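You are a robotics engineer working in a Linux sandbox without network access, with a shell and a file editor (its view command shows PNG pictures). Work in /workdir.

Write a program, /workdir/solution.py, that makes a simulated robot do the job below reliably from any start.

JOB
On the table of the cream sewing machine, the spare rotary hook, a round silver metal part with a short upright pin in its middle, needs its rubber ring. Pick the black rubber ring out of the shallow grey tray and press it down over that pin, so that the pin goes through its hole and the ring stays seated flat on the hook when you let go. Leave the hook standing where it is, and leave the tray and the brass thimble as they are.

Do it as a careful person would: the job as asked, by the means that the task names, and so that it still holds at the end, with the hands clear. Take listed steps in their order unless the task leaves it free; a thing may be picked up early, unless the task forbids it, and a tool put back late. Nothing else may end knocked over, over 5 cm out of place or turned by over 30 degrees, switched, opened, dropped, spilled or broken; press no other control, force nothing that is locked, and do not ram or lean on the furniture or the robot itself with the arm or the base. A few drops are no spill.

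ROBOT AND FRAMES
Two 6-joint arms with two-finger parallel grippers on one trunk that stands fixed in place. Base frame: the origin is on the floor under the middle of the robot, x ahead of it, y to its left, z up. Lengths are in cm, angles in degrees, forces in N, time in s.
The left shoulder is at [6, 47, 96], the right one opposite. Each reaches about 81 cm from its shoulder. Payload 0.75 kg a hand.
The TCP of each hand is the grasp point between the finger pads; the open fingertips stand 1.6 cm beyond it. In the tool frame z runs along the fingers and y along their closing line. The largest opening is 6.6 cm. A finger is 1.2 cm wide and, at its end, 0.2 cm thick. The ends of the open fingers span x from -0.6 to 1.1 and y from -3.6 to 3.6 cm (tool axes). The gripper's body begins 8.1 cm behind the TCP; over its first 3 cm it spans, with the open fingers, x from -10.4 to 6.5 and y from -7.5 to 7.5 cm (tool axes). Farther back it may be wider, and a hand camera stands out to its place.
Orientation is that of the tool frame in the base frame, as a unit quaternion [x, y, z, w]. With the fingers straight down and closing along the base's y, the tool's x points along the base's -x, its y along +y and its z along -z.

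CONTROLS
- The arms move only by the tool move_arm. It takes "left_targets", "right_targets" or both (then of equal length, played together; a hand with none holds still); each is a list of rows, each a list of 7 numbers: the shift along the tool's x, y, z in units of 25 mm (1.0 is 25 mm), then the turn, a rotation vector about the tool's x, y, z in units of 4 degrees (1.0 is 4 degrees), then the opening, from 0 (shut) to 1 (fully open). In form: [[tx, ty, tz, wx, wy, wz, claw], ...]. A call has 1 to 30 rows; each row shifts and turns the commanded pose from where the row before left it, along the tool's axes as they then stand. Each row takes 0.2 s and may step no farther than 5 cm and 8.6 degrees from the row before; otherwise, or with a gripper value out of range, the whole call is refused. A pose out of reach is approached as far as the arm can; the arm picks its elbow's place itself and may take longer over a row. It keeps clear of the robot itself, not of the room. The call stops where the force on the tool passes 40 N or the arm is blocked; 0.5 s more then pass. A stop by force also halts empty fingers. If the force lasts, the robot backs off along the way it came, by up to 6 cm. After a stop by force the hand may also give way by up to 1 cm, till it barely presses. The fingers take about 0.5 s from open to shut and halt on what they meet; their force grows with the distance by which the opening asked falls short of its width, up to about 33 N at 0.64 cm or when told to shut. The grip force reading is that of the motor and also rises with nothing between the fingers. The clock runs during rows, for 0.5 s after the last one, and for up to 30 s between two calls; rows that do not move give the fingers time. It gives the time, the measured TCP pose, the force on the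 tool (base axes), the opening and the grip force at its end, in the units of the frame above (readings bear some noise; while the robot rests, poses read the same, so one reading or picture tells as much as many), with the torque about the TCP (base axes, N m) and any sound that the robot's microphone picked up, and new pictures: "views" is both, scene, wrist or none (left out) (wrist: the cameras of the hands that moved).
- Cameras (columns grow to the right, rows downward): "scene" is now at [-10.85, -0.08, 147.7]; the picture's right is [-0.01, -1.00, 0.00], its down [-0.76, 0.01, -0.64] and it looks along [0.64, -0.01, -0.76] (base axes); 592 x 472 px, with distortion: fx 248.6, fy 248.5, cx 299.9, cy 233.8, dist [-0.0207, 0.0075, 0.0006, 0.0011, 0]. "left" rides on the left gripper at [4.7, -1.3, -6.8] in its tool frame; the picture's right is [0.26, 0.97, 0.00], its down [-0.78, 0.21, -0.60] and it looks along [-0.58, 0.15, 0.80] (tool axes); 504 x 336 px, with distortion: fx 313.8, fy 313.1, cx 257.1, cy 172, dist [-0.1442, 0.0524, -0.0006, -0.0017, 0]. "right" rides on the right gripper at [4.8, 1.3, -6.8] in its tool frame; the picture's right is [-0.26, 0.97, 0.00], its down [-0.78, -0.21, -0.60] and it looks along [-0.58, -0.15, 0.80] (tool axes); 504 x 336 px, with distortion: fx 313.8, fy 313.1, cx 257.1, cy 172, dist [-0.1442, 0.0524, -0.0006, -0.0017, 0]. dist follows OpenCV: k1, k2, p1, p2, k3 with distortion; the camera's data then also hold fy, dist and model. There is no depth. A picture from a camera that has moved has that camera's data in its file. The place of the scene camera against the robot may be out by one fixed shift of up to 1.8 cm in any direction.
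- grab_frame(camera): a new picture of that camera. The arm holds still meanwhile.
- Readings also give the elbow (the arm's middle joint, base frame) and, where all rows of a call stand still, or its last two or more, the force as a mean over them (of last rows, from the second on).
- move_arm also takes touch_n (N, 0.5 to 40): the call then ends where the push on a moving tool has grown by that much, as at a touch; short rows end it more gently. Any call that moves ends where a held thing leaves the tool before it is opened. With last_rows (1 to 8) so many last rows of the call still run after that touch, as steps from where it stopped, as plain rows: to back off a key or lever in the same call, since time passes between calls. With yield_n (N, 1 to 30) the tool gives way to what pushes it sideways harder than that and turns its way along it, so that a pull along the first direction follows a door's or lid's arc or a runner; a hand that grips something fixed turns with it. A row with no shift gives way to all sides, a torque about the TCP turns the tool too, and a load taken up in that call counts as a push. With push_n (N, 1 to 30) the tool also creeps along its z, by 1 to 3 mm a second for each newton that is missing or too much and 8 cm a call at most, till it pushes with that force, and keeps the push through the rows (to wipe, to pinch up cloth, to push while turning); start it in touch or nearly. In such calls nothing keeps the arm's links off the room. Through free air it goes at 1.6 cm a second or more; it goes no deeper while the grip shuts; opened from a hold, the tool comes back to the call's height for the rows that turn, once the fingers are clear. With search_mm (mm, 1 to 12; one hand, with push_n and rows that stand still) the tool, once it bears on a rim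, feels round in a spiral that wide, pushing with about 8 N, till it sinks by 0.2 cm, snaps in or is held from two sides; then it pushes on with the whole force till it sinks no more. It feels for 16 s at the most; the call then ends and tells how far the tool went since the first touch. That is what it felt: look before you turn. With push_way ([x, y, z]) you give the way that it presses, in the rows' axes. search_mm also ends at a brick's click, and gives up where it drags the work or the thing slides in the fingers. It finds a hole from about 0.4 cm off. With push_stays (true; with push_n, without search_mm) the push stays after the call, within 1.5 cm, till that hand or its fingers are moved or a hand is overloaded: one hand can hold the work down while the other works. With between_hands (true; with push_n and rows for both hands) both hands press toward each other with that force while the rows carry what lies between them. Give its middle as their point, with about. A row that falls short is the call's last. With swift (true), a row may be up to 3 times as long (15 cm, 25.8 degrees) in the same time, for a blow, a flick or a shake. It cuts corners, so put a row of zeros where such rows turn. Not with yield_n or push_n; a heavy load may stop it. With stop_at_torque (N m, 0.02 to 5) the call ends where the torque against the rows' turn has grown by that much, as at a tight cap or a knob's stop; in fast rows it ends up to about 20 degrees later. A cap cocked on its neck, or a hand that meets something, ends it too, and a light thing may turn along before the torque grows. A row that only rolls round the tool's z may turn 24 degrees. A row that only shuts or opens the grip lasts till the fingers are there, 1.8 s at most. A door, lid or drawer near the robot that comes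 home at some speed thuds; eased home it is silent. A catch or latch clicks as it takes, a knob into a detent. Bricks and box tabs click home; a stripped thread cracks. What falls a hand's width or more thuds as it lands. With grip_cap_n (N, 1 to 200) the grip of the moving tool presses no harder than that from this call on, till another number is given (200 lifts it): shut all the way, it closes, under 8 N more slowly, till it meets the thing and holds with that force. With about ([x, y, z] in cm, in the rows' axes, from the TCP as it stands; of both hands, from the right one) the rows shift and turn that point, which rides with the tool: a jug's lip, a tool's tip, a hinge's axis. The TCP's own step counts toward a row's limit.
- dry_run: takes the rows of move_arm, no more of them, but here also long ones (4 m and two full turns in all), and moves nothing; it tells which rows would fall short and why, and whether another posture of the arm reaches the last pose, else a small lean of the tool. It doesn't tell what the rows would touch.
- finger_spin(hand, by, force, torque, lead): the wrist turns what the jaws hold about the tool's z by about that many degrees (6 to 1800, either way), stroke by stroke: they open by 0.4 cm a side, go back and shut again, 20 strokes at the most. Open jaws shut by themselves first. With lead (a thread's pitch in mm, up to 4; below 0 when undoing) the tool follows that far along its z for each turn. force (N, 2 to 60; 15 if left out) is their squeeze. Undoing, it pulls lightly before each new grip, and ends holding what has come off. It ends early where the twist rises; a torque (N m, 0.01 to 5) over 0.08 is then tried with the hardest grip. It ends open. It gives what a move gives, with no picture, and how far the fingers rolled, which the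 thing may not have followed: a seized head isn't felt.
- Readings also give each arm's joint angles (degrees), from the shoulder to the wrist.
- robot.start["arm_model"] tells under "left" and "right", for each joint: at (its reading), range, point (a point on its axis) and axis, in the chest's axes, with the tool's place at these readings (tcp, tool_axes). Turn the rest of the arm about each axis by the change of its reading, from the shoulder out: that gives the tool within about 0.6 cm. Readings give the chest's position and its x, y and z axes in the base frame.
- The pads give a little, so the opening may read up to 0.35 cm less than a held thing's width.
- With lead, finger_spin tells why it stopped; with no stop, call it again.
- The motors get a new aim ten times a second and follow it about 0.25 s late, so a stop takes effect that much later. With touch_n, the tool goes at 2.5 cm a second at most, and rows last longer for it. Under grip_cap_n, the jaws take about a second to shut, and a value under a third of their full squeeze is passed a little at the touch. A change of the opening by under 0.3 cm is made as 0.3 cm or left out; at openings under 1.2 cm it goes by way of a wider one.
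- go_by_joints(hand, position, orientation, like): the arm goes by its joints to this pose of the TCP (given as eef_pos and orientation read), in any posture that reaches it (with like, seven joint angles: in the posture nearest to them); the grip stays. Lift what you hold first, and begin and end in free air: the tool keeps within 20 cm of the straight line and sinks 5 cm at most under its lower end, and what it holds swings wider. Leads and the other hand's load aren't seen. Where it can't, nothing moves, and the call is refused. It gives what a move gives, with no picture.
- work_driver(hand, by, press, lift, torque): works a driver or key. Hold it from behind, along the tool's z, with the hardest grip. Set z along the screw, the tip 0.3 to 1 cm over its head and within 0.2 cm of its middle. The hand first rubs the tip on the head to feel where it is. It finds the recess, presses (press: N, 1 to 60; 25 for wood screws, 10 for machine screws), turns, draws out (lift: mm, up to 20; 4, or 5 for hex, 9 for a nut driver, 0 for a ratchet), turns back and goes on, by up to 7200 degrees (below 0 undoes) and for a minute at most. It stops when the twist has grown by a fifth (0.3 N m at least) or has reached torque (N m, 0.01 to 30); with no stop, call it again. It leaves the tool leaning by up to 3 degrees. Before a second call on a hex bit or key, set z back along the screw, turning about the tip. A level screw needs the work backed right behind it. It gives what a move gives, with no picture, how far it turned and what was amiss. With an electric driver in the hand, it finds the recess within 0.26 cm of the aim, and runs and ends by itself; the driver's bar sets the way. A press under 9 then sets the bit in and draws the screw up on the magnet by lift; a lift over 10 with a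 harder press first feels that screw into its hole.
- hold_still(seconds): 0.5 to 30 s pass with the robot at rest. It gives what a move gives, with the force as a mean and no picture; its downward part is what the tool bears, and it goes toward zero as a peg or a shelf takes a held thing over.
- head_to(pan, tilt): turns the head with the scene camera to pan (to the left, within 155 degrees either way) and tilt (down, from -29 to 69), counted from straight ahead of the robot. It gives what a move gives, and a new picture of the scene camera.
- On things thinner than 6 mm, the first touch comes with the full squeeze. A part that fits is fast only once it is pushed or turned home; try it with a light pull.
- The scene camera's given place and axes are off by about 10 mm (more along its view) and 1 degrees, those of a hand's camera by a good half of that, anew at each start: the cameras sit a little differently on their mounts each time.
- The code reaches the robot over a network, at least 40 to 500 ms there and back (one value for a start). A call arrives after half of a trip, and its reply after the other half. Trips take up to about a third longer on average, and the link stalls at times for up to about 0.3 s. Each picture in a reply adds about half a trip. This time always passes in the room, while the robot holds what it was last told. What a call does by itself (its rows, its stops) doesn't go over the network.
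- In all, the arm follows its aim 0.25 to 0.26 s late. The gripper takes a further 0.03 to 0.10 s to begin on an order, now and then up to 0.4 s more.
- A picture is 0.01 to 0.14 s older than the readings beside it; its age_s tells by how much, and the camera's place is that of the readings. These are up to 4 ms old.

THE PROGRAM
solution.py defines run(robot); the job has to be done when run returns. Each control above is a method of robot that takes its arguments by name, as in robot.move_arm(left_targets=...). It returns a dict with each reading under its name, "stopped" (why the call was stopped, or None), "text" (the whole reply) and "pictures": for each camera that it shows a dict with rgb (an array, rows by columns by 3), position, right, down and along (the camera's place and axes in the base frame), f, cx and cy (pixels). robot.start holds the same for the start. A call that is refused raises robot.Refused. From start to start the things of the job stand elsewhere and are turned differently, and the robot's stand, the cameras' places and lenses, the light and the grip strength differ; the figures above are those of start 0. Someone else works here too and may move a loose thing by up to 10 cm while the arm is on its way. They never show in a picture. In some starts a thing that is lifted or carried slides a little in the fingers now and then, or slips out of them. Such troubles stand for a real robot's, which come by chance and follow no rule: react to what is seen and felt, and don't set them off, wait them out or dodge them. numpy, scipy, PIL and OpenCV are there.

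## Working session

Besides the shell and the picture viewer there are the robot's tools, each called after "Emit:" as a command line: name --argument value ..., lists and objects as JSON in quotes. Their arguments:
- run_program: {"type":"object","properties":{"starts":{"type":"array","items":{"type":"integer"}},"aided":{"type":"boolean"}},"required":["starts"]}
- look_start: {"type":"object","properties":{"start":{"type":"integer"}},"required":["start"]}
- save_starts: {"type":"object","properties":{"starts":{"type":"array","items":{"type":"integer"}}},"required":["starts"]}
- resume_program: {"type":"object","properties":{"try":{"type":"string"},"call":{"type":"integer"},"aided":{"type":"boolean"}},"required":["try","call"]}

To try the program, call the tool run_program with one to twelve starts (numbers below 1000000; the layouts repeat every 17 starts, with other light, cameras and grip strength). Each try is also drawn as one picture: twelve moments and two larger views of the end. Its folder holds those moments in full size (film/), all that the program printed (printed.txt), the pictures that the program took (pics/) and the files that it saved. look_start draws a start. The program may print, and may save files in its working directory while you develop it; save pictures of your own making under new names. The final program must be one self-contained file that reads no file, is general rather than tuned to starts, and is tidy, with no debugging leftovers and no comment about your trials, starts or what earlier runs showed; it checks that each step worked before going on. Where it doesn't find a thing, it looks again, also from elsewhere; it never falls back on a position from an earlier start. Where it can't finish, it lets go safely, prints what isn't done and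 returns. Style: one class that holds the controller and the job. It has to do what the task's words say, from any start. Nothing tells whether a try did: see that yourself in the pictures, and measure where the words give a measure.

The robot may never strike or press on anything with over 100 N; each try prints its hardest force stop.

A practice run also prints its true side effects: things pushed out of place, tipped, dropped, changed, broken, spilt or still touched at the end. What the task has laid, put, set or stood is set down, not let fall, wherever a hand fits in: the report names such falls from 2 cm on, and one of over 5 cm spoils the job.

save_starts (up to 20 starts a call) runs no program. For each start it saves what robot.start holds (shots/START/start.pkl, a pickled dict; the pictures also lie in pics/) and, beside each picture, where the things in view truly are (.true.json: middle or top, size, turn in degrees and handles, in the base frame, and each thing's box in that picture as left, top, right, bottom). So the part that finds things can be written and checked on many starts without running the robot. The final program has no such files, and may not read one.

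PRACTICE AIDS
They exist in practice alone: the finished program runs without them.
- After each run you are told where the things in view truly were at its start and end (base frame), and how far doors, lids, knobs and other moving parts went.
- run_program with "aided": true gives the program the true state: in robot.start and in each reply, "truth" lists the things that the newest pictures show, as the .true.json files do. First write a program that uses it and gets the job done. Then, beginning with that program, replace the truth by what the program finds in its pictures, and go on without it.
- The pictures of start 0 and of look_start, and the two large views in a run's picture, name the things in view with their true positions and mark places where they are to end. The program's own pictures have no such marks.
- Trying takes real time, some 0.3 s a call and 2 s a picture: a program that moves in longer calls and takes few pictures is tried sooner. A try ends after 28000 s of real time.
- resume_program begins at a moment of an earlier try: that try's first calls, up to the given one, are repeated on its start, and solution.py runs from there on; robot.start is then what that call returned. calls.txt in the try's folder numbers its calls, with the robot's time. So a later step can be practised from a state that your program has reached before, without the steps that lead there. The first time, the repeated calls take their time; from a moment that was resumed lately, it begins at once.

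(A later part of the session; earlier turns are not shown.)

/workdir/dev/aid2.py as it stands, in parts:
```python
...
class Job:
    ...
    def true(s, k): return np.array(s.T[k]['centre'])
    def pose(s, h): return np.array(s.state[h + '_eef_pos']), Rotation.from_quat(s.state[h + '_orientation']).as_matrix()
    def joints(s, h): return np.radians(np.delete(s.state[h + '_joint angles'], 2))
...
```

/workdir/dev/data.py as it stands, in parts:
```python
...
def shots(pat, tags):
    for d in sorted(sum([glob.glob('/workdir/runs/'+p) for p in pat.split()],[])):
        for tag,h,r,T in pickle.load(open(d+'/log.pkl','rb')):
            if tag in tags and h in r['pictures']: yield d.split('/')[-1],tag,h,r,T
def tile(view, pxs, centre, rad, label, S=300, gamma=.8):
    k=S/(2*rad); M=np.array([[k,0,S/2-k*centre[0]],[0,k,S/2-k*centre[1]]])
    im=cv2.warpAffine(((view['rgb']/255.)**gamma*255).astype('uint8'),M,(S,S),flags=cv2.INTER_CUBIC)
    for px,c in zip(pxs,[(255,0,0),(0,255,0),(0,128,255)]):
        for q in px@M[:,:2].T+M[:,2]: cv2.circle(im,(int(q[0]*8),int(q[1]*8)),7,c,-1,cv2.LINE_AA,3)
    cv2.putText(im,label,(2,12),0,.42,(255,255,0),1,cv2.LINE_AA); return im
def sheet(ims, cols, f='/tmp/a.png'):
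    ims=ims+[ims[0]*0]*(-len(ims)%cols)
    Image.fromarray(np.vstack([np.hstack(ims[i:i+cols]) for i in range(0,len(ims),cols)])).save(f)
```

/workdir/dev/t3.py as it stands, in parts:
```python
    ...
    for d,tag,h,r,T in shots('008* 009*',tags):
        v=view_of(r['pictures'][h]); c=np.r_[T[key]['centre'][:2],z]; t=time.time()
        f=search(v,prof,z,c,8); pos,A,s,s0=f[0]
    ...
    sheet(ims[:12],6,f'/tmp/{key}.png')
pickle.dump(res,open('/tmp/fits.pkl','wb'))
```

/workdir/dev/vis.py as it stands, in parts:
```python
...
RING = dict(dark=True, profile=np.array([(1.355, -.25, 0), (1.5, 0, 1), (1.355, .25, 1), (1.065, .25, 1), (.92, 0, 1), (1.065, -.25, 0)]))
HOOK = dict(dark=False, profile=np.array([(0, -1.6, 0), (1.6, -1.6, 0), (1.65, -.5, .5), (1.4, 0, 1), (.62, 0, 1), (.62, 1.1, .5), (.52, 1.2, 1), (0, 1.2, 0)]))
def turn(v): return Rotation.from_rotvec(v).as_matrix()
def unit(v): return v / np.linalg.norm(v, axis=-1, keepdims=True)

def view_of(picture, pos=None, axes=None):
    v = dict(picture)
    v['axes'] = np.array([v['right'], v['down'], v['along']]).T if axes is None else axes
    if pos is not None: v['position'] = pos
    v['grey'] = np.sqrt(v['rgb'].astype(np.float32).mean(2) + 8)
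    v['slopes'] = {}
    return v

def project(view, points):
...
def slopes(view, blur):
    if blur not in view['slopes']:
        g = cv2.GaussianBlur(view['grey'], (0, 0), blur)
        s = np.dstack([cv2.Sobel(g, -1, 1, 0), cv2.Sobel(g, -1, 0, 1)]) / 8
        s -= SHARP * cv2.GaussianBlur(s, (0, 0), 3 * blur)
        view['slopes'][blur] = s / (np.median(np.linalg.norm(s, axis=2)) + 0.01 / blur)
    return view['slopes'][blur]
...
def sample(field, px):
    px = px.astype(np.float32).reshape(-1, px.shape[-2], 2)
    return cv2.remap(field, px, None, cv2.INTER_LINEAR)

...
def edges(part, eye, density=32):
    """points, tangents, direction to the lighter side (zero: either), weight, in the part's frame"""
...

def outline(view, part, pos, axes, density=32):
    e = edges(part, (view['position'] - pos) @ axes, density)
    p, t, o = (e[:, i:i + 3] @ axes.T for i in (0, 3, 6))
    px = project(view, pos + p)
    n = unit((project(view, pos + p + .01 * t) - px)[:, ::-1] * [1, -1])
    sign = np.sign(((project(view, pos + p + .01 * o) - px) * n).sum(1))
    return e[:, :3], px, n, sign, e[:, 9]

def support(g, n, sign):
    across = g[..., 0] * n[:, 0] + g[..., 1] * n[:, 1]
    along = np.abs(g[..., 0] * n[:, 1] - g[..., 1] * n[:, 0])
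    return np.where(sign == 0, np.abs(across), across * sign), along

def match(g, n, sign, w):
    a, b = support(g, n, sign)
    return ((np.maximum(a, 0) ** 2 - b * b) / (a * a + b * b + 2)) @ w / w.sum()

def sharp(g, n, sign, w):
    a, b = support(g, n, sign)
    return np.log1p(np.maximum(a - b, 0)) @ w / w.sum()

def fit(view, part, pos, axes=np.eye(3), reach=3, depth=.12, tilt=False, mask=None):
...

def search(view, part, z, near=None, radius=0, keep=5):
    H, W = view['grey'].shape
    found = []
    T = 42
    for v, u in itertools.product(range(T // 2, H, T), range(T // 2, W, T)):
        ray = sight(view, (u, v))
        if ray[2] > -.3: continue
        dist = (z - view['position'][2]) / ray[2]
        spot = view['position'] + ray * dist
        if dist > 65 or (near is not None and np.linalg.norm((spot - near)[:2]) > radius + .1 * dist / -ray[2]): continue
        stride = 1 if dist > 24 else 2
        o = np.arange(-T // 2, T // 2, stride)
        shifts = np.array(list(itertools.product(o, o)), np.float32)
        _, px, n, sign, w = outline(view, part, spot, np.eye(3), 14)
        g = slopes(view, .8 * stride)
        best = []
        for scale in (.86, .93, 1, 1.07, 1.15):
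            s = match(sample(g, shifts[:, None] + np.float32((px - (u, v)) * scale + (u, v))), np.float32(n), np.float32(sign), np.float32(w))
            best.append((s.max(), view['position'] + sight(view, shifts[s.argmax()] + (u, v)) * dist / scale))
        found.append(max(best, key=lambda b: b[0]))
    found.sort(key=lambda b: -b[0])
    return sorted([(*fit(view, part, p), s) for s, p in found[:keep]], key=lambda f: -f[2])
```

View /tmp/a.png

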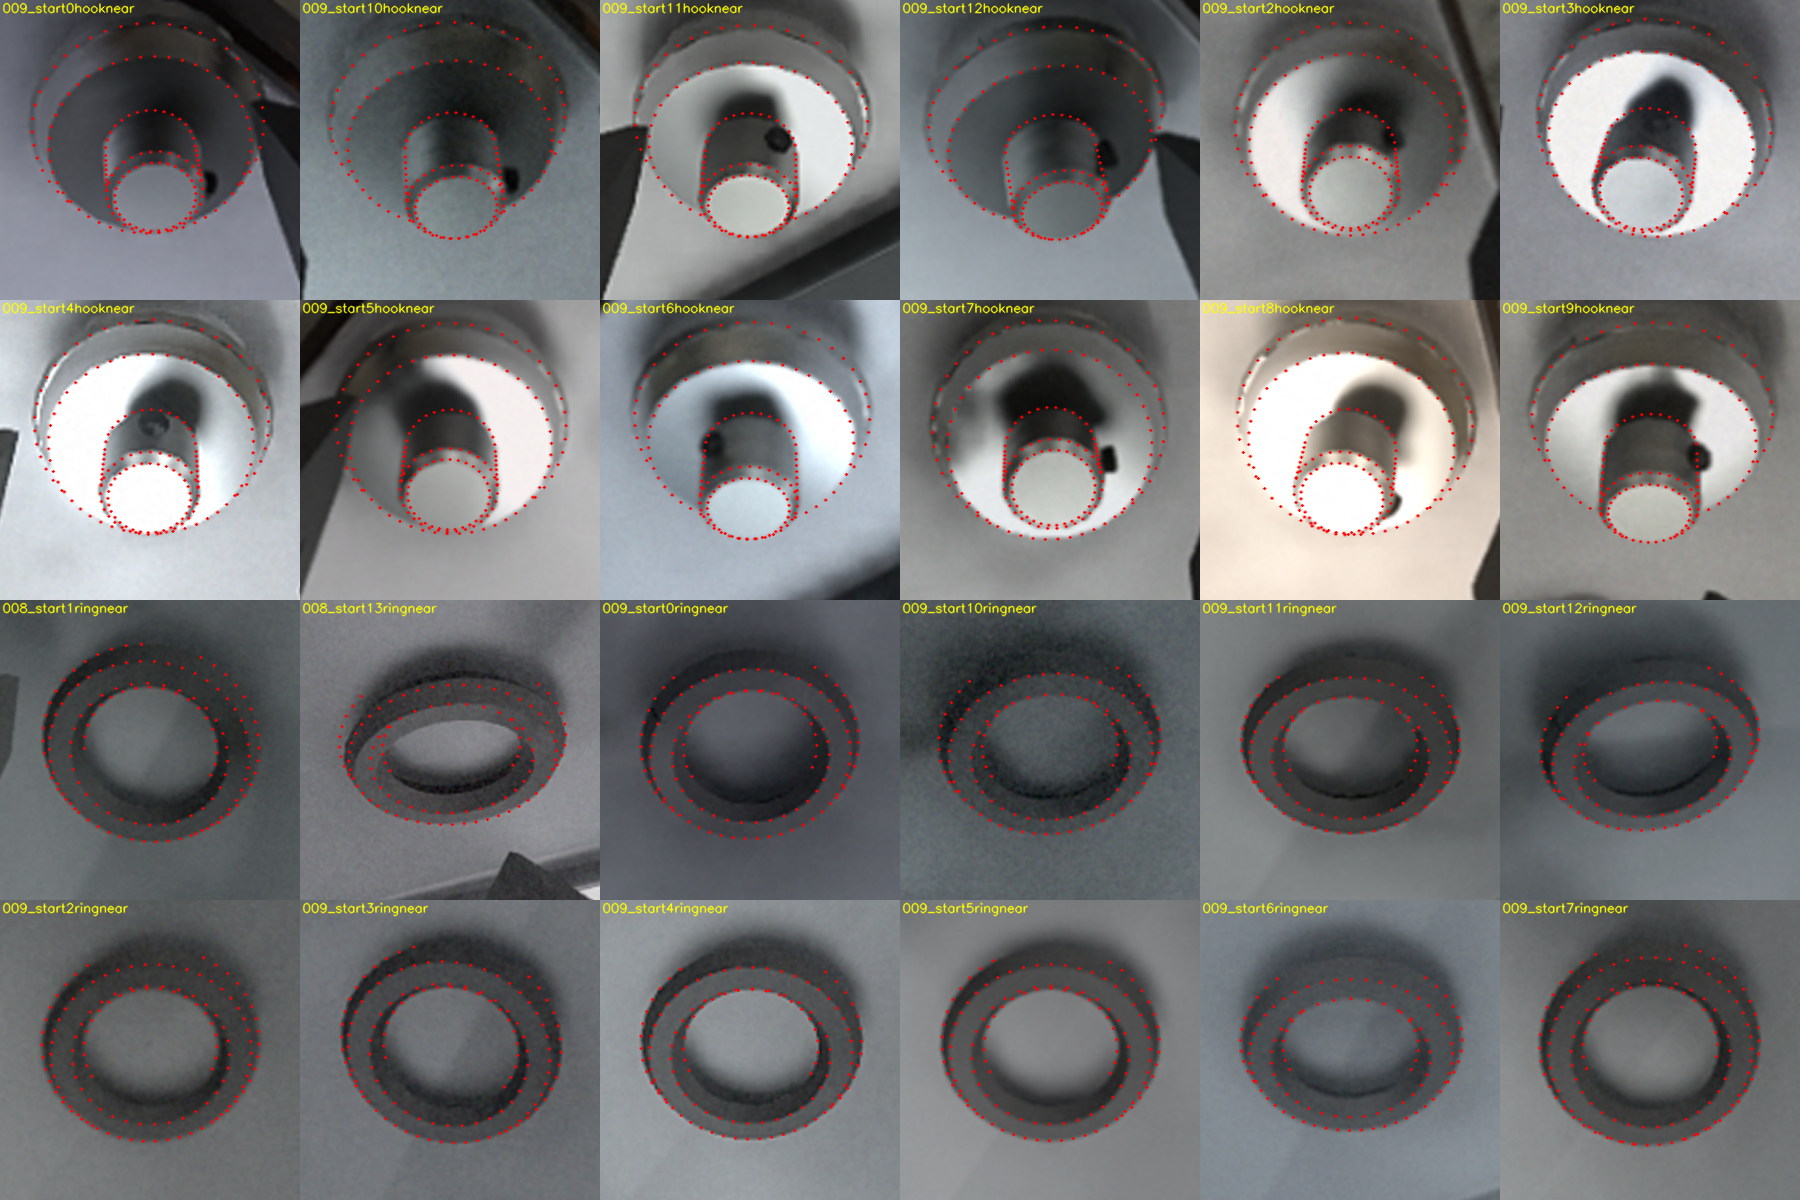

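```bash
cd /workdir/dev && python - <<'E'
s=open('vis.py').read()
a=s.index('def outline'); b=s.index('def support')
s=s[:a]+'''def outline(view, e, pos, axes):
    p, t, o = (e[:, i:i + 3] @ axes.T for i in (0, 3, 6))
    px = project(view, pos + p)
    n = unit((project(view, pos + p + .01 * t) - px)[:, ::-1] * [1, -1])
    sign = np.sign(((project(view, pos + p + .01 * o) - px) * n).sum(1))
    return np.float32(px), np.float32(n), np.float32(sign), np.float32(e[:, 9])

'''+s[b:]
a=s.index('def fit'); b=s.index('def search')
s=s[:a]+'''def fit(view, model, pos, axes=np.eye(3), spread=(2, .05, 4), stages=(1, .2)):
    rng = np.random.default_rng(0)
    g = slopes(view, 0.8)
    for stage in stages:
        ray = pos - view['position']
        e = model(-ray @ axes)
        px, n, sign, w = outline(view, e, pos, axes)
        w = w * (sample(view['clear'], px)[0] > .99) + np.float32(1e-6)
        u = np.cross(ray, view['axes'][:, 1])
        basis = np.zeros((5, 6))
        basis[:3, :3] = u * spread[0] / view['f'], np.cross(unit(ray), u) * spread[0] / view['f'], ray * spread[1]
        basis[3:, 3:] = axes.T[:2] * np.radians(spread[2])
        flow = np.float32([project(view, pos + b[:3] + e[:, :3] @ (turn(b[3:]) @ axes).T) - px for b in basis * .05]) / .05
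        pool = np.zeros((1, 5), np.float32)
        for k in range(7):
            trials = np.repeat(pool, 3000 if k == 0 and stage == 1 else 600 // len(pool), 0)
            trials = np.vstack([pool, trials + rng.standard_normal(trials.shape, np.float32) * stage * .5 ** k])
            pool = trials[np.argsort(-sharp(sample(g, px + np.tensordot(trials, flow, 1)), n, sign, w))[:20 - 3 * k]]
        b = pool[0] @ basis
        pos, axes = pos + b[:3], turn(b[3:]) @ axes
    return pos, axes, match(sample(g, project(view, pos + e[:, :3] @ axes.T)), n, sign, w)[0]

'''+s[b:]
s=s.replace("_, px, n, sign, w = outline(view, part, spot, np.eye(3), 14)","px, n, sign, w = outline(view, edges(part, view['position'] - spot, 14), spot, np.eye(3))")
s=s.replace("(*fit(view, part, p), s)","(*fit(view, lambda eye: edges(part, eye), p), s)")
s=s.replace("    v['slopes'] = {}\n","    v['slopes'] = {}\n    v['clear'] = np.ones_like(v['grey'])\n")
open('vis.py','w').write(s)
E
cat > t5.py <<'E'
from vis import *; from data import *
import time,sys
from scipy.optimize import minimize
res=pickle.load(open('/tmp/fits.pkl','rb'))
key=sys.argv[1]; part=HOOK if key=='hook' else RING
D=[[view_of(r['pictures'][h]),p,A,d+tag] for k,d,tag,h,r,T,p,A in res if k==key]
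P=part['profile']
def setp(x):
    if key=='hook': P[2,:2]=x[:2]; P[4,0]=P[5,0]=x[2]; P[5,1]=x[3]; P[6,0]=x[4]; P[6,1]=P[7,1]=x[5]; P[3,0]=1.445
    else: P[0,0]=P[2,0]=x[0]; P[3,0]=P[5,0]=x[1]; P[4,0]=x[2]; P[[2,3],1]=x[3]; P[[0,5],1]=-x[3]
x=np.array([1.7,-.5,.64,1.12,.54,1.23] if key=='hook' else [1.355,1.065,.92,.25]); setp(x)
def score(x):
    setp(x); S=0
    for v,p,A,_ in D:
        px,n,sg,w=outline(v,edges(part,(v['position']-p)@A),p,A); S+=sharp(sample(slopes(v,.8),px),n,sg,w)[0]
    return -S/len(D)
for it in range(7):
    t=time.time(); sc=[]
    for d in D:
        d[1],d[2],s=fit(d[0],lambda eye:edges(part,eye),d[1],d[2]); sc.append(s)
    t=(time.time()-t)/len(D)
    for i in range(len(x)):
        o=np.linspace(-.02,.02,7) if it else np.linspace(-.08,.08,11); f=[score(x+np.eye(len(x))[i]*k) for k in o]
        if it: c=np.polyfit(o,f,2); x[i]+=np.clip(-c[1]/2/c[0]*1.3,-.02,.02)
        else: x[i]+=o[np.argmin(f)]
    print(key,x.round(3).tolist(),score(x),np.mean(sc),np.min(sc),'%.2fs'%t)
E
OMP_NUM_THREADS=1 python t5.py hook & OMP_NUM_THREADS=1 python t5.py tyre; wait
```

```text
tyre [1.355, 1.065, 0.92, 0.266] -1.9393859 0.7882016 0.6665048 0.03s
tyre [1.364, 1.057, 0.926, 0.277] -1.9592896 0.7949048 0.6830137 0.02s
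tyre [1.366, 1.057, 0.928, 0.286] -1.9790906 0.8012217 0.67230564 0.02s
tyre [1.367, 1.058, 0.928, 0.294] -1.9917685 0.8093923 0.68732977 0.02s
tyre [1.369, 1.059, 0.927, 0.299] -1.9942731 0.81359583 0.68159246 0.02s
tyre [1.37, 1.058, 0.929, 0.302] -2.0031612 0.8152096 0.6836184 0.02s
tyre [1.37, 1.058, 0.929, 0.306] -2.0056205 0.8186265 0.68208605 0.02s
hook [1.7, -0.5, 0.64, 1.04, 0.54, 1.23] -1.8967265 0.7072066 0.52077824 0.03s
hook [1.691, -0.511, 0.641, 1.026, 0.54, 1.221] -1.9105188 0.72186977 0.52735525 0.02s
hook [1.683, -0.502, 0.642, 1.022, 0.541, 1.214] -1.921196 0.7235915 0.53217024 0.02s
hook [1.679, -0.496, 0.643, 1.018, 0.541, 1.206] -1.9280851 0.72298974 0.5331784 0.02s
hook [1.675, -0.484, 0.643, 1.013, 0.541, 1.201] -1.9325782 0.7244802 0.5345921 0.02s
hook [1.672, -0.483, 0.642, 1.008, 0.541, 1.195] -1.9344317 0.72433126 0.5445734 0.02s
hook [1.67, -0.478, 0.643, 1.003, 0.542, 1.19] -1.9399387 0.7249804 0.54588544 0.02s
```

```bash
cd /workdir/dev && python - <<'E'
import re
s=open('vis.py').read()
s=re.sub(r"RING = .*","RING = dict(dark=True, profile=np.array([(1.37, -.3, 0), (1.5, 0, 1), (1.37, .3, 1), (1.06, .3, 1), (.93, 0, 1), (1.06, -.3, 0)]))",s)
s=re.sub(r"HOOK = .*","HOOK = dict(dark=False, profile=np.array([(0, -1.6, 0), (1.6, -1.6, 0), (1.69, -.48, .5), (1.46, 0, 1), (.65, 0, 1), (.65, 1.01, .5), (.55, 1.2, 1), (0, 1.2, 0)]))",s)
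open('vis.py','w').write(s)
E
cat > t6.py <<'E'
from vis import *; from data import *
res=pickle.load(open('/tmp/fits.pkl','rb'))
out={}
for k,d,tag,h,r,T,p,A in res:
    part,z=(HOOK,74.6) if k=='hook' else (RING,73.7)
    v=view_of(r['pictures'][h]); c=np.r_[T[k]['centre'][:2],z]
    p,A,s=fit(v,lambda eye:edges(part,eye),p)
    out.setdefault(d,[]).append('%5.2f (%4.1f %4.1f)'%((p-c)[2],*np.degrees(A[:2,2])))
for d in out: print(d[4:].ljust(8),' '.join(out[d]))
ims=[]
for run in ('009_start0','009_start3','009_start7'):
    L=[(h,r) for d,tag,h,r,T in shots(run,('hookfar',))]; h,r=L[0]
    v=view_of(r['pictures'][h]); R=Rotation.from_quat(r[h+'_orientation']).as_matrix(); p=np.array(r[h+'_eef_pos'])
    for s in (-1,1):
        px=project(v,p+np.array([[-.48,s*3.3,1.6],[.48,s*3.3,1.6]])@R.T)
        ims.append(tile(v,[px],px.mean(0)+[0,20],60,run+h,S=450,gamma=.5))
sheet(ims[::2]+ims[1::2],3)
E
python t6.py
```

```text
start1    1.54 (-3.3  1.2)  1.52 (-4.0 -0.3)  1.36 (-3.1 -0.6)  1.40 (-2.1 -3.1)
start13   0.49 ( 3.4  2.1)  0.40 ( 4.3  3.2)  0.62 ( 5.1  3.3)  0.72 ( 5.4  3.2)
start0   -0.42 (-1.1 -0.5) -0.37 (-0.2 -0.4) -0.54 (-2.3  0.4) -0.58 (-1.5  0.7) -0.50 (-1.0  1.4)
start10   0.16 ( 1.1 -0.3)  0.21 ( 1.3 -1.0)  0.08 ( 0.6 -0.8)  0.13 ( 1.3 -0.2)  0.13 ( 1.3 -0.3)
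start11  -0.00 (-1.3  3.5) -0.09 (-1.0  3.5)  0.07 (-0.6  2.7) -0.15 (-0.3  2.7) -0.20 ( 0.4  3.5)
start12   0.15 (-0.3 -1.4)  0.03 (-1.3 -1.1) -0.01 (-1.6 -1.6) -0.06 (-1.8 -1.1) -0.07 (-1.0 -0.5)
start2    0.55 ( 0.5 -2.3)  0.24 (-0.5 -1.3) -0.05 (-0.9 -2.8)  0.07 ( 0.8 -0.9)  0.12 ( 1.4 -2.7)
start3    0.31 (-1.5 -1.8)  0.16 (-1.3 -1.6) -0.01 (-2.6 -3.0) -0.03 (-1.0 -2.6)  0.03 (-1.0 -3.5)
start4    0.12 (-2.2 -0.9)  0.03 (-2.0 -0.1)  0.06 (-2.0 -2.0) -0.04 (-1.9 -1.5) -0.03 (-1.2 -1.6)
start5    0.75 (-0.9 -0.2)  0.58 (-1.0  1.2)  0.60 (-1.4  0.4)  0.57 (-0.8  0.5)  0.57 (-0.2  0.1)
start6    0.37 ( 0.6 -1.3)  0.58 ( 0.7 -0.6)  0.31 ( 0.6 -1.0)  0.45 ( 1.7 -1.0)  0.48 ( 2.2 -0.5)
start7    0.03 ( 2.2  3.1)  0.25 ( 2.4  2.0)  0.11 ( 1.5  3.7)  0.16 ( 2.1  2.7)  0.17 ( 0.5  3.3)
start8   -0.99 (-2.7 -3.7) -0.90 (-2.2 -3.4) -1.20 (-3.6 -5.0) -1.06 (-2.1 -5.2) -1.01 (-2.4 -5.0)
start9   -1.14 ( 1.7 -1.0) -0.89 ( 1.7 -1.1) -1.25 ( 2.6 -0.9) -1.15 ( 2.5 -1.5) -0.94 ( 3.5 -1.7)
```

View /tmp/a.png

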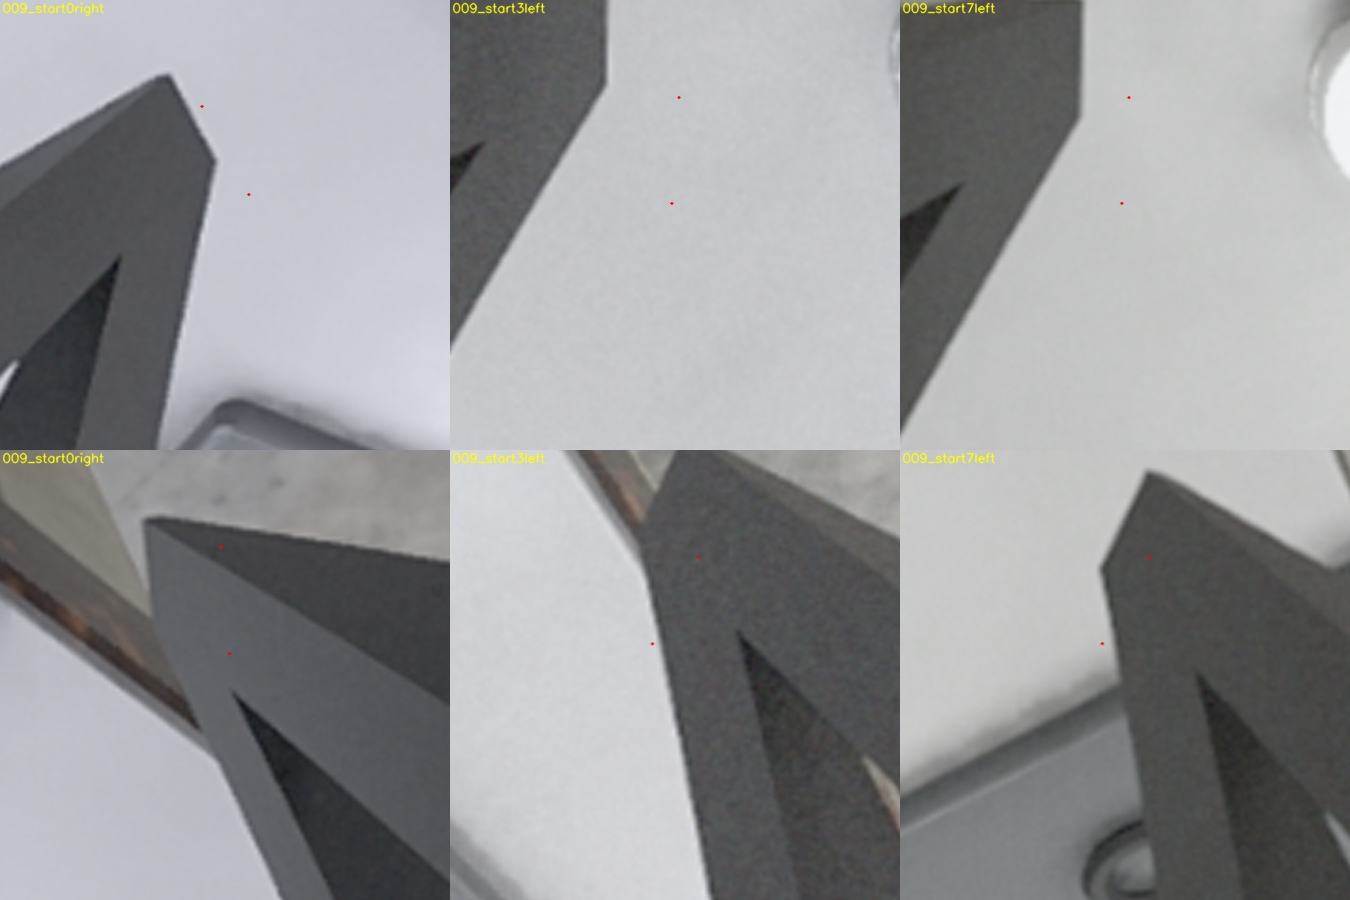

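```bash
cd /workdir/dev && python - <<'E'
s=open('vis.py').read()
a=s.index('def fit'); b=s.index('def search')
s=s[:a]+'''def fit(view, model, pos, axes=np.eye(3), stages=((.8, 2, 4), (.8, .4, 1))):
    """stages: blur, spread in pixels, spread in degrees"""
    rng = np.random.default_rng(0)
    for blur, pixels, degrees in stages:
        g = slopes(view, blur)
        ray = pos - view['position']
        e = model(-ray @ axes)
        px, n, sign, w = outline(view, e, pos, axes)
        w = w * (sample(view['clear'], px)[0] > .99) + np.float32(1e-6)
        u = np.cross(ray, view['axes'][:, 1]) / view['f']
        basis = np.zeros((6, 6))
        basis[:3, :3] = pixels * np.array([u, np.cross(unit(ray), u), ray / np.linalg.norm(px.std(0))])
        basis[3:, 3:] = axes.T * np.radians(degrees) * [[1], [1], [0]]
        flow = np.float32([project(view, pos + b[:3] + e[:, :3] @ (turn(b[3:]) @ axes).T) - px for b in basis * .05]) / .05
        pool = np.zeros((1, 6), np.float32)
        for k in range(7):
            trials = np.repeat(pool, 3000 if k == 0 else 600 // len(pool), 0)
            trials = np.vstack([pool, trials + rng.standard_normal(trials.shape, np.float32) * .5 ** k])
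            pool = trials[np.argsort(-sharp(sample(g, px + np.tensordot(trials, flow, 1)), n, sign, w))[:20 - 3 * k]]
        b = pool[0] @ basis
        pos, axes = pos + b[:3], turn(b[3:]) @ axes
    return pos, axes, match(sample(g, project(view, pos + e[:, :3] @ axes.T)), n, sign, w)[0]

FP = np.array([.48, .03, .17, .35])
def finger_edges(width=6.6):
    a, t, k1, k3 = FP
    out = []
    for s in (-1, 1):
        c = np.array([(-a - 2 * k1, 0, -2), (-a, 0, 0), (a, 0, 0), (a, t, 0), (a + 2 * k1, t + 2 * k3, -2)])
        c = (c + [0, width / 2, 0]) * [1, s, 1]
        for i, light in ((0, (-1, 0, 0)), (1, (0, 0, 1)), (3, (0, s, 0))):
            out += [np.r_[p, unit(c[i + 1] - c[i]), light, 1] for p in np.linspace(c[i], c[i + 1], 16)[1:-1]]
    return np.array(out)

'''+s[b:]
open('vis.py','w').write(s)
E
cat > t7.py <<'E'
from vis import *; from data import *
import glob
D=[]
for run in sorted(glob.glob('../runs/00[89]*')):
    L=[(h,r) for d,tag,h,r,T in shots(run.split('/')[-1],('hookfar','ringfar','survey'))]; h,r=L[-1]
    pics=[r['pictures'][h]['rgb'] for hh,r in L if hh==h]
    v=view_of({**r['pictures'][h],'rgb':np.mean(pics,0)}); R=Rotation.from_quat(r[h+'_orientation']).as_matrix(); p=np.array(r[h+'_eef_pos'])
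    v['position']=(v['position']-p)@R; v['axes']=R.T@v['axes']
    pos,A,s=fit(v,lambda eye:finger_edges(),np.array([0,0,1.6]),stages=((4,18,0),(2,4,0),(.8,1,0)))
    D.append([v,pos,run[8:]+h,r[h+'_gripper_width'],pics]); 
def score():
    return -np.mean([sharp(sample(slopes(v,.8),o[0]),*o[1:])[0] for v,pos,*_ in D for o in [outline(v,finger_edges(),pos,np.eye(3))]])
for it in range(8):
    for i in range(4):
        x=FP[i]; o=np.linspace(-1,1,11)*(.1 if it<2 else .015); f=[]
        for k in o: FP[i]=x+k; f.append(score())
        FP[i]=x+o[np.argmin(f)]
    sc=[]
    for d in D: d[1],_,s=fit(d[0],lambda eye:finger_edges(),d[1],stages=((1.5,2,0),(.8,.5,0))); sc.append(s)
    print(FP.round(3).tolist(),score(),np.mean(sc),min(sc))
ims=[]
for v,pos,name,w,pics in D:
    single=[fit(view_of({**v,'rgb':p},v['position'],v['axes']),lambda eye:finger_edges(),np.array([0,0,1.6]),stages=((4,18,0),(2,4,0),(1,1,0))) for p in pics]
    print(name,w,pos,v['position'],*['%s %.2f'%(s[0]-pos,s[2]) for s in single])
    ims.append(tile(v,[outline(v,finger_edges(),pos,np.eye(3))[0]],project(v,pos)+[0,20],190,name,S=600)[130:470])
sheet(ims[:9],3)
E
python t7.py
```

```text
[0.5, 0.05, 0.19, 0.33] -2.578422 0.8818764 0.6661366
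[0.52, 0.03, 0.19, 0.35] -2.6868443 0.89923877 0.69607776
[0.52, 0.045, 0.196, 0.359] -2.7464747 0.9117628 0.69875413
[0.52, 0.045, 0.199, 0.371] -2.7713008 0.90984005 0.69996196
[0.52, 0.045, 0.202, 0.377] -2.7812293 0.9099506 0.6920135
[0.517, 0.054, 0.202, 0.386] -2.7968268 0.91429347 0.70095634
[0.514, 0.06, 0.202, 0.395] -2.8075063 0.9165491 0.7032197
[0.511, 0.063, 0.202, 0.404] -2.815005 0.9180611 0.70340335
008_start1left 6.61 [ 1.17 -0.19  0.16] [ 4.87 -1.2  -6.66] [-0.    0.    0.01] 0.95 [ 0.  0. -0.] 0.93 [-0.  0.  0.] 0.95
008_start13left 6.6 [0.93 0.17 0.22] [ 4.88 -1.16 -6.69] [-0. -0.  0.] 0.91 [-0.  0.  0.] 0.82 [ 0.  0. -0.] 0.94
009_start0right 6.6 [ 0.11 -0.45  2.22] [ 4.68  1.24 -6.78] [-0.    0.01 -0.01] 0.91 [ 0.01  0.01 -0.01] 0.82 [ 0.01 -0.01 -0.01] 0.72
009_start10right 6.61 [0.87 0.34 1.39] [ 4.65  1.24 -6.8 ] [ 0.    0.   -0.01] 0.86 [-0.01 -0.01  0.02] 0.83 [ 0.   -0.   -0.01] 0.77
009_start11left 6.6 [0.1  0.57 2.2 ] [ 4.83 -1.19 -6.69] [ 0.   -0.   -0.01] 0.87 [ 0. -0. -0.] 0.80 [-0.    0.    0.01] 0.91
009_start12right 6.59 [-0.15  0.32  2.24] [ 4.69  1.25 -6.77] [-0.01 -0.    0.01] 0.94 [ 0.01  0.01 -0.03] 0.83 [ 0.01 -0.01  0.  ] 0.66
009_start2left 6.59 [0.32 0.1  1.5 ] [ 4.88 -1.19 -6.7 ] [ 0. -0. -0.] 0.96 [ 0. -0.  0.] 0.91 [0.01 0.01 0.  ] 0.77
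009_start3left 6.59 [ 1.01 -0.57  1.6 ] [ 4.88 -1.18 -6.68] [0. 0. 0.] 0.85 [0.01 0.   0.01] 0.81 [-0.01 -0.   -0.01] 0.79
009_start4left 6.6 [0.93 0.68 1.47] [ 4.84 -1.2  -6.69] [ 0.   -0.01 -0.  ] 0.72 [ 0.11 -0.   -0.01] 0.60 [-0.    0.   -0.02] 0.62
009_start5left 6.6 [0.64 0.46 1.16] [ 4.86 -1.17 -6.67] [-0.   -0.01 -0.01] 0.97 [-0.01  0.01  0.03] 0.75 [ 0. -0. -0.] 0.88
009_start6left 6.61 [0.7  0.42 0.73] [ 4.88 -1.14 -6.67] [-0.01  0.02  0.04] 0.81 [ 0.   -0.01 -0.01] 0.74 [-0.02  0.03  0.05] 0.88
009_start7left 6.6 [ 0.73 -0.37  1.56] [ 4.81 -1.16 -6.68] [-0.  0. -0.] 0.95 [-0.01  0.    0.02] 0.88 [ 0.   -0.   -0.01] 0.90
009_start8left 6.61 [ 1.2  -0.02  2.13] [ 4.98 -1.21 -6.59] [-0.01  0.   -0.01] 0.94 [-0.   -0.    0.01] 0.81 [-0.    0.   -0.01] 0.79
009_start9left 6.59 [0.14 0.42 2.22] [ 4.85 -1.19 -6.7 ] [ 0.01 -0.01  0.01] 0.87 [-0. -0. -0.] 0.96 [ 0.   -0.01 -0.01] 0.81
```

View /tmp/a.png

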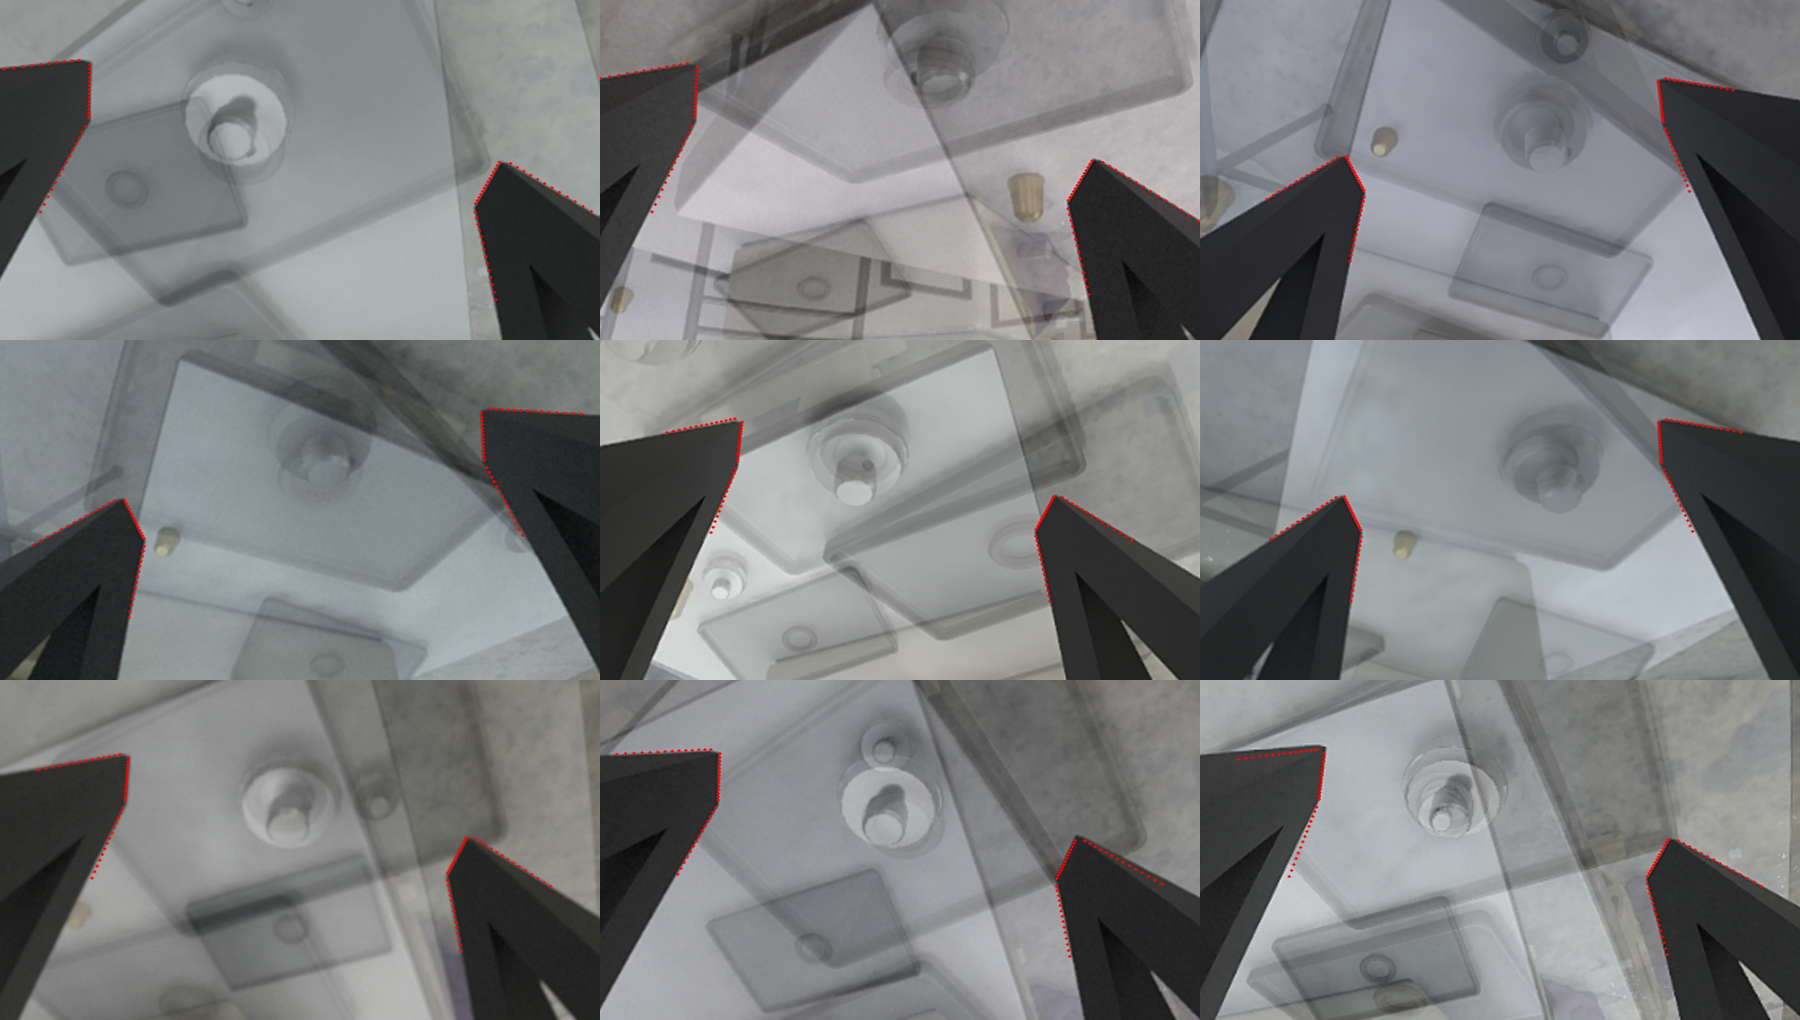

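```bash
cd /workdir/dev && python - <<'E'
s=open('vis.py').read()
s=s.replace(" * [[1], [1], [0]]"," * [[1], [1], [spin]]").replace("(.8, .4, 1))):","(.8, .4, 1)), spin=0):")
s=s.replace("FP = np.array([.48, .03, .17, .35])","FP = np.array([.51, .06, .2, .4, 0.]); LEN=3.5")
s=s.replace("a, t, k1, k3 = FP","a, t, k1, k3, dz = FP")
s=s.replace("[(-a - 2 * k1, 0, -2), (-a, 0, 0), (a, 0, 0), (a, t, 0), (a + 2 * k1, t + 2 * k3, -2)]","[(-a - LEN * k1, 0, -LEN+dz), (-a, 0, dz), (a, 0, 0), (a, t, 0), (a + LEN * k1*.7, t + LEN * k3*.7, -LEN*.7)]")
open('vis.py','w').write(s)
E
cat > t7.py <<'E'
from vis import *; from data import *
import glob
D=[]
for run in sorted(glob.glob('../runs/00[89]*')):
    L=[(h,r) for d,tag,h,r,T in shots(run.split('/')[-1],('hookfar','ringfar','survey'))]; h,r=L[-1]
    pics=[r['pictures'][h]['rgb'] for hh,r in L if hh==h]
    v=view_of({**r['pictures'][h],'rgb':np.mean(pics,0)}); R=Rotation.from_quat(r[h+'_orientation']).as_matrix(); p=np.array(r[h+'_eef_pos'])
    v['position']=(v['position']-p)@R; v['axes']=R.T@v['axes']
    pos,A,s=fit(v,lambda eye:finger_edges(),np.array([.5,0,1.6]),stages=((4,18,0),(2,3,1),(.8,1,.5)),spin=1)
    D.append([v,pos,A,run[8:]+h,r[h+'_gripper_width'],pics]); 
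def score():
    return -np.mean([sharp(sample(slopes(v,.8),o[0]),*o[1:])[0] for v,pos,A,*_ in D for o in [outline(v,finger_edges(),pos,A)]])
for it in range(24):
    for i in range(5):
        x=FP[i]; o=np.linspace(-1,1,11)*.015; f=[]
        for k in o: FP[i]=x+k; f.append(score())
        FP[i]=x+o[np.argmin(f)]*1.5
    sc=[]
    for d in D: d[1],d[2],s=fit(d[0],lambda eye:finger_edges(),d[1],d[2],stages=((.8,.5,.5),),spin=1); sc.append(s)
    if it%3==2: print(FP.round(3).tolist(),score(),np.mean(sc),min(sc))
ims=[]
rv=lambda A:np.degrees(Rotation.from_matrix(A).as_rotvec())
for v,pos,A,name,w,pics in D:
    single=[fit(view_of({**v,'rgb':p},v['position'],v['axes']),lambda eye:finger_edges(),np.array([.5,0,1.6]),stages=((4,18,0),(2,3,1),(1,.5,.5)),spin=1) for p in pics]
    print(name,pos,rv(A),*['%.2f %.1f %.2f |'%(np.linalg.norm(s[0]-pos),np.linalg.norm(rv(s[1].T@A)),s[2]) for s in single], v['axes'][:,2])
E
python t7.py
```

```text
[0.506, 0.078, 0.196, 0.404, 0.022] -3.1135924 0.9774316 0.92387134
[0.506, 0.078, 0.196, 0.404, 0.022] -3.113639 0.97746503 0.924434
[0.506, 0.078, 0.196, 0.404, 0.022] -3.113639 0.97746503 0.924434
[0.506, 0.078, 0.196, 0.404, 0.022] -3.113639 0.97746503 0.924434
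[0.506, 0.078, 0.196, 0.404, 0.022] -3.113639 0.97746503 0.924434
[0.506, 0.078, 0.196, 0.404, 0.022] -3.113639 0.97746503 0.924434
[0.506, 0.078, 0.196, 0.404, 0.022] -3.113639 0.97746503 0.924434
[0.506, 0.078, 0.196, 0.404, 0.022] -3.113639 0.97746503 0.924434
008_start1left [ 1.14 -0.21  0.2 ] [-1.76 -0.62 -0.66] 0.01 0.1 0.97 | 0.00 0.1 0.94 | 0.00 0.0 0.97 | [-0.58  0.15  0.8 ]
008_start13left [0.9  0.13 0.28] [-2.18 -0.37 -1.44] 0.01 0.3 0.91 | 0.01 0.3 0.80 | 0.02 0.5 0.89 | [-0.58  0.15  0.8 ]
009_start0right [ 0.06 -0.42  2.26] [ 2.46 -1.24  1.25] 0.00 0.1 0.91 | 0.01 0.2 0.88 | 0.01 0.3 0.85 | [-0.58 -0.15  0.8 ]
009_start10right [0.86 0.36 1.41] [ 1.26 -0.42  0.6 ] 0.00 0.1 0.87 | 0.01 0.4 0.86 | 0.00 0.1 0.84 | [-0.58 -0.15  0.8 ]
009_start11left [0.03 0.53 2.27] [-2.37 -1.74 -1.79] 0.01 0.3 0.88 | 0.02 0.5 0.86 | 0.01 0.1 0.93 | [-0.58  0.15  0.8 ]
009_start12right [-0.18  0.34  2.26] [ 1.59 -1.11  0.74] 0.01 0.0 0.94 | 0.01 0.3 0.81 | 0.03 0.2 0.75 | [-0.58 -0.15  0.8 ]
009_start2left [0.27 0.08 1.53] [-2.02 -1.78 -1.01] 0.01 0.3 0.90 | 0.02 0.5 0.87 | 0.01 0.2 0.86 | [-0.58  0.15  0.8 ]
009_start3left [ 1.01 -0.6   1.62] [-0.33 -1.2  -1.03] 0.01 0.3 0.93 | 0.00 0.1 0.91 | 0.01 0.2 0.91 | [-0.58  0.15  0.8 ]
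009_start4left [0.94 0.65 1.54] [-2.77 -0.8  -0.55] 0.00 0.2 0.95 | 0.01 0.2 0.87 | 0.01 0.2 0.88 | [-0.58  0.15  0.8 ]
009_start5left [0.6  0.42 1.21] [-2.3  -0.63 -1.54] 0.03 0.4 0.98 | 0.03 1.0 0.79 | 0.01 0.0 0.93 | [-0.58  0.15  0.8 ]
009_start6left [0.64 0.41 0.83] [-2.76 -0.74 -1.24] 0.01 0.3 0.78 | 0.07 0.5 0.76 | 0.02 0.4 0.93 | [-0.58  0.15  0.8 ]
009_start7left [ 0.7  -0.39  1.59] [-1.2  -0.89 -0.91] 0.01 0.3 0.93 | 0.01 0.2 0.88 | 0.02 0.1 0.93 | [-0.58  0.15  0.8 ]
009_start8left [ 1.18 -0.03  2.16] [-1.52 -0.76 -0.35] 0.00 0.2 0.93 | 0.02 0.3 0.84 | 0.02 0.5 0.83 | [-0.58  0.15  0.8 ]
009_start9left [0.09 0.39 2.27] [-2.48 -1.18 -1.35] 0.03 0.4 0.79 | 0.00 0.1 0.99 | 0.01 0.1 0.88 | [-0.58  0.15  0.8 ]
```

```bash
cd /workdir/dev && cat > t8.py <<'E'
from vis import *; from data import *
import glob
from scipy.optimize import least_squares
def fe(P,width):
    a,t,k1,toe,k2,k3,dz,dw=P
    out=[]
    for s in (-1, 1):
        c = np.array([(-a - 3.5 * k1, 3.5*toe, -3.5+dz), (-a, 0, dz), (a, 0, 0), (a, t, 0), (a + 2.4 * k2, t + 2.4 * k3, -2.4)])
        c = (c + [0, width / 2+dw, 0]) * [1, s, 1]
        for i, light in ((0, (-1, -s, 0)), (1, (0, -s, 1)), (3, (1, s, 0))):
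            out += [np.r_[p, unit(c[i + 1] - c[i]), light, 1] for p in np.linspace(c[i], c[i + 1], 16)[2:-2]]
    return np.array(out)
D=[]
for run in sorted(glob.glob('../runs/009*')):
    V=[]
    for d,tag,h,r,T in shots(run.split('/')[-1],('hookfar','hooknear')):
        v=view_of(r['pictures'][h]); R=Rotation.from_quat(r[h+'_orientation']).as_matrix(); p=np.array(r[h+'_eef_pos'])
        v['position']=(v['position']-p)@R; v['axes']=R.T@v['axes']
        if V: v['position'],v['axes']=V[0][0]['position'],V[0][0]['axes']
        V.append((v,r[h+'_gripper_width']))
    pos,A,s=fit(V[0][0],lambda eye:finger_edges(),np.array([.5,0,1.6]),stages=((4,18,0),(2,3,1),(.8,1,.5)),spin=1)
    D.append((V,np.r_[pos,Rotation.from_matrix(A).as_rotvec()],run[8:]+h))
x=np.r_[[.506,.078,.196,0,.196,.404,0,0],np.concatenate([d[1] for d in D])]
for it in range(5):
    M=[]
    for i,(V,_,_) in enumerate(D):
        q=x[8+6*i:14+6*i]
        for v,w in V:
            px,n,sg,_=outline(v,fe(x[:8],w),q[:3],turn(q[3:]))
            o=np.linspace(-1,1,81)*(6 if it<2 else 3)
            g=sample(slopes(v,.8),px[:,None]+n[:,None]*o[:,None]); a=np.abs((g*n[:,None]).sum(2))
            a=np.maximum(a-.6*a.max(1,keepdims=True),0)
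            M.append((i,v,w,px+n*((a@o)/(a.sum(1)+1e-9))[:,None],n,a.max(1)>1))
    def res(x): return np.concatenate([((project(v,x[8+6*i:11+6*i]+fe(x[:8],w)[:,:3]@turn(x[11+6*i:14+6*i]).T)-m)*n).sum(1)*ok for i,v,w,m,n,ok in M])
    r=least_squares(res,x,loss='cauchy',f_scale=.3); x=r.x; print(x[:8].round(3).tolist(),np.median(np.abs(r.fun)))
for i,d in enumerate(D): print(d[2],[w for v,w in d[0]],x[8+6*i:11+6*i],np.degrees(x[11+6*i:14+6*i]))
E
python t8.py
```

```text
[0.493, 0.174, 0.292, 0.083, 0.246, 0.422, -0.031, -0.001] 0.09564866723641927
[0.424, 0.185, 1.182, 0.138, -0.347, 0.44, 0.509, 0.001] 0.09016090908709345
[0.4, 0.192, 1.437, 0.164, -0.445, 0.466, 0.574, 0.001] 0.09333314921435537
[0.399, 0.194, 1.443, 0.164, -0.446, 0.466, 0.573, 0.001] 0.09054382850405487
[0.399, 0.194, 1.443, 0.165, -0.445, 0.465, 0.573, 0.001] 0.09214383987833433
009_start0right [6.6, 3.6] [ 0.22 -0.48  2.01] [ -0.13 -35.48   0.05]
009_start10right [6.61, 3.6] [1.01 0.33 1.2 ] [ -0.08 -35.1    0.1 ]
009_start11left [6.6, 3.6] [0.23 0.62 2.03] [  0.18 -35.84  -0.48]
009_start12right [6.59, 3.59] [-0.05  0.29  2.  ] [  0.07 -35.04  -0.11]
009_start2left [6.59, 3.59] [0.44 0.13 1.3 ] [  0.03 -35.72   0.14]
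009_start3left [6.59, 3.59] [ 1.14 -0.58  1.41] [  0.35 -36.02  -0.76]
009_start4left [6.6, 3.6] [1.13 0.72 1.24] [  0.42 -35.67   0.75]
009_start5left [6.6, 3.6] [0.76 0.48 0.94] [  0.06 -35.46  -0.26]
009_start6left [6.61, 3.6] [0.79 0.44 0.58] [ -0.35 -35.54   0.13]
009_start7left [6.6, 3.6] [ 0.89 -0.38  1.36] [ -0.18 -35.49  -0.42]
009_start8left [6.61, 3.6] [1.34 0.03 1.96] [  0.42 -35.72   0.28]
009_start9left [6.59, 3.6] [0.25 0.43 2.  ] [  0.16 -35.43   0.01]
```

```bash
cd /workdir/dev && sed -i 's/for i,v,w,m,n,ok in M\])/for i,v,w,m,n,ok in M]+[np.degrees(x[12::6])*.3]+[np.degrees(x[12::6]).mean(keepdims=True)*.2]*100)/' t8.py && python t8.py
```

```text
[0.494, 0.174, 0.329, 0.083, 0.21, 0.417, 0.004, -0.001] 0.08795384404110515
[0.492, 0.189, 0.354, 0.098, 0.206, 0.429, 0.002, 0.002] 0.08845286335631543
[0.492, 0.186, 0.353, 0.097, 0.205, 0.431, 0.003, 0.002] 0.08392876764925908
[0.492, 0.186, 0.354, 0.097, 0.205, 0.432, 0.003, 0.002] 0.08441136411444697
[0.492, 0.186, 0.353, 0.097, 0.205, 0.432, 0.003, 0.002] 0.08413761193735113
009_start0right [6.6, 3.6] [ 0.05 -0.48  2.25] [-0.08 -0.01  0.02]
009_start10right [6.61, 3.6] [0.85 0.34 1.44] [-0.01  0.4   0.1 ]
009_start11left [6.6, 3.6] [0.06 0.62 2.27] [ 0.3  -0.3  -0.38]
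009_start12right [6.59, 3.59] [-0.21  0.29  2.24] [0.32 0.59 0.02]
009_start2left [6.59, 3.59] [0.27 0.13 1.53] [-0.09 -0.15  0.1 ]
009_start3left [6.59, 3.59] [ 0.97 -0.58  1.64] [ 0.53 -0.46 -0.61]
009_start4left [6.6, 3.6] [0.96 0.72 1.47] [ 0.12 -0.13  0.83]
009_start5left [6.6, 3.6] [0.59 0.48 1.17] [ 0.02  0.04 -0.28]
009_start6left [6.61, 3.6] [0.62 0.44 0.82] [-0.46 -0.04 -0.01]
009_start7left [6.6, 3.6] [ 0.73 -0.37  1.6 ] [-0.09  0.13 -0.45]
009_start8left [6.61, 3.6] [1.17 0.03 2.19] [ 0.28 -0.16  0.38]
009_start9left [6.59, 3.6] [0.09 0.43 2.23] [0.03 0.12 0.  ]
```

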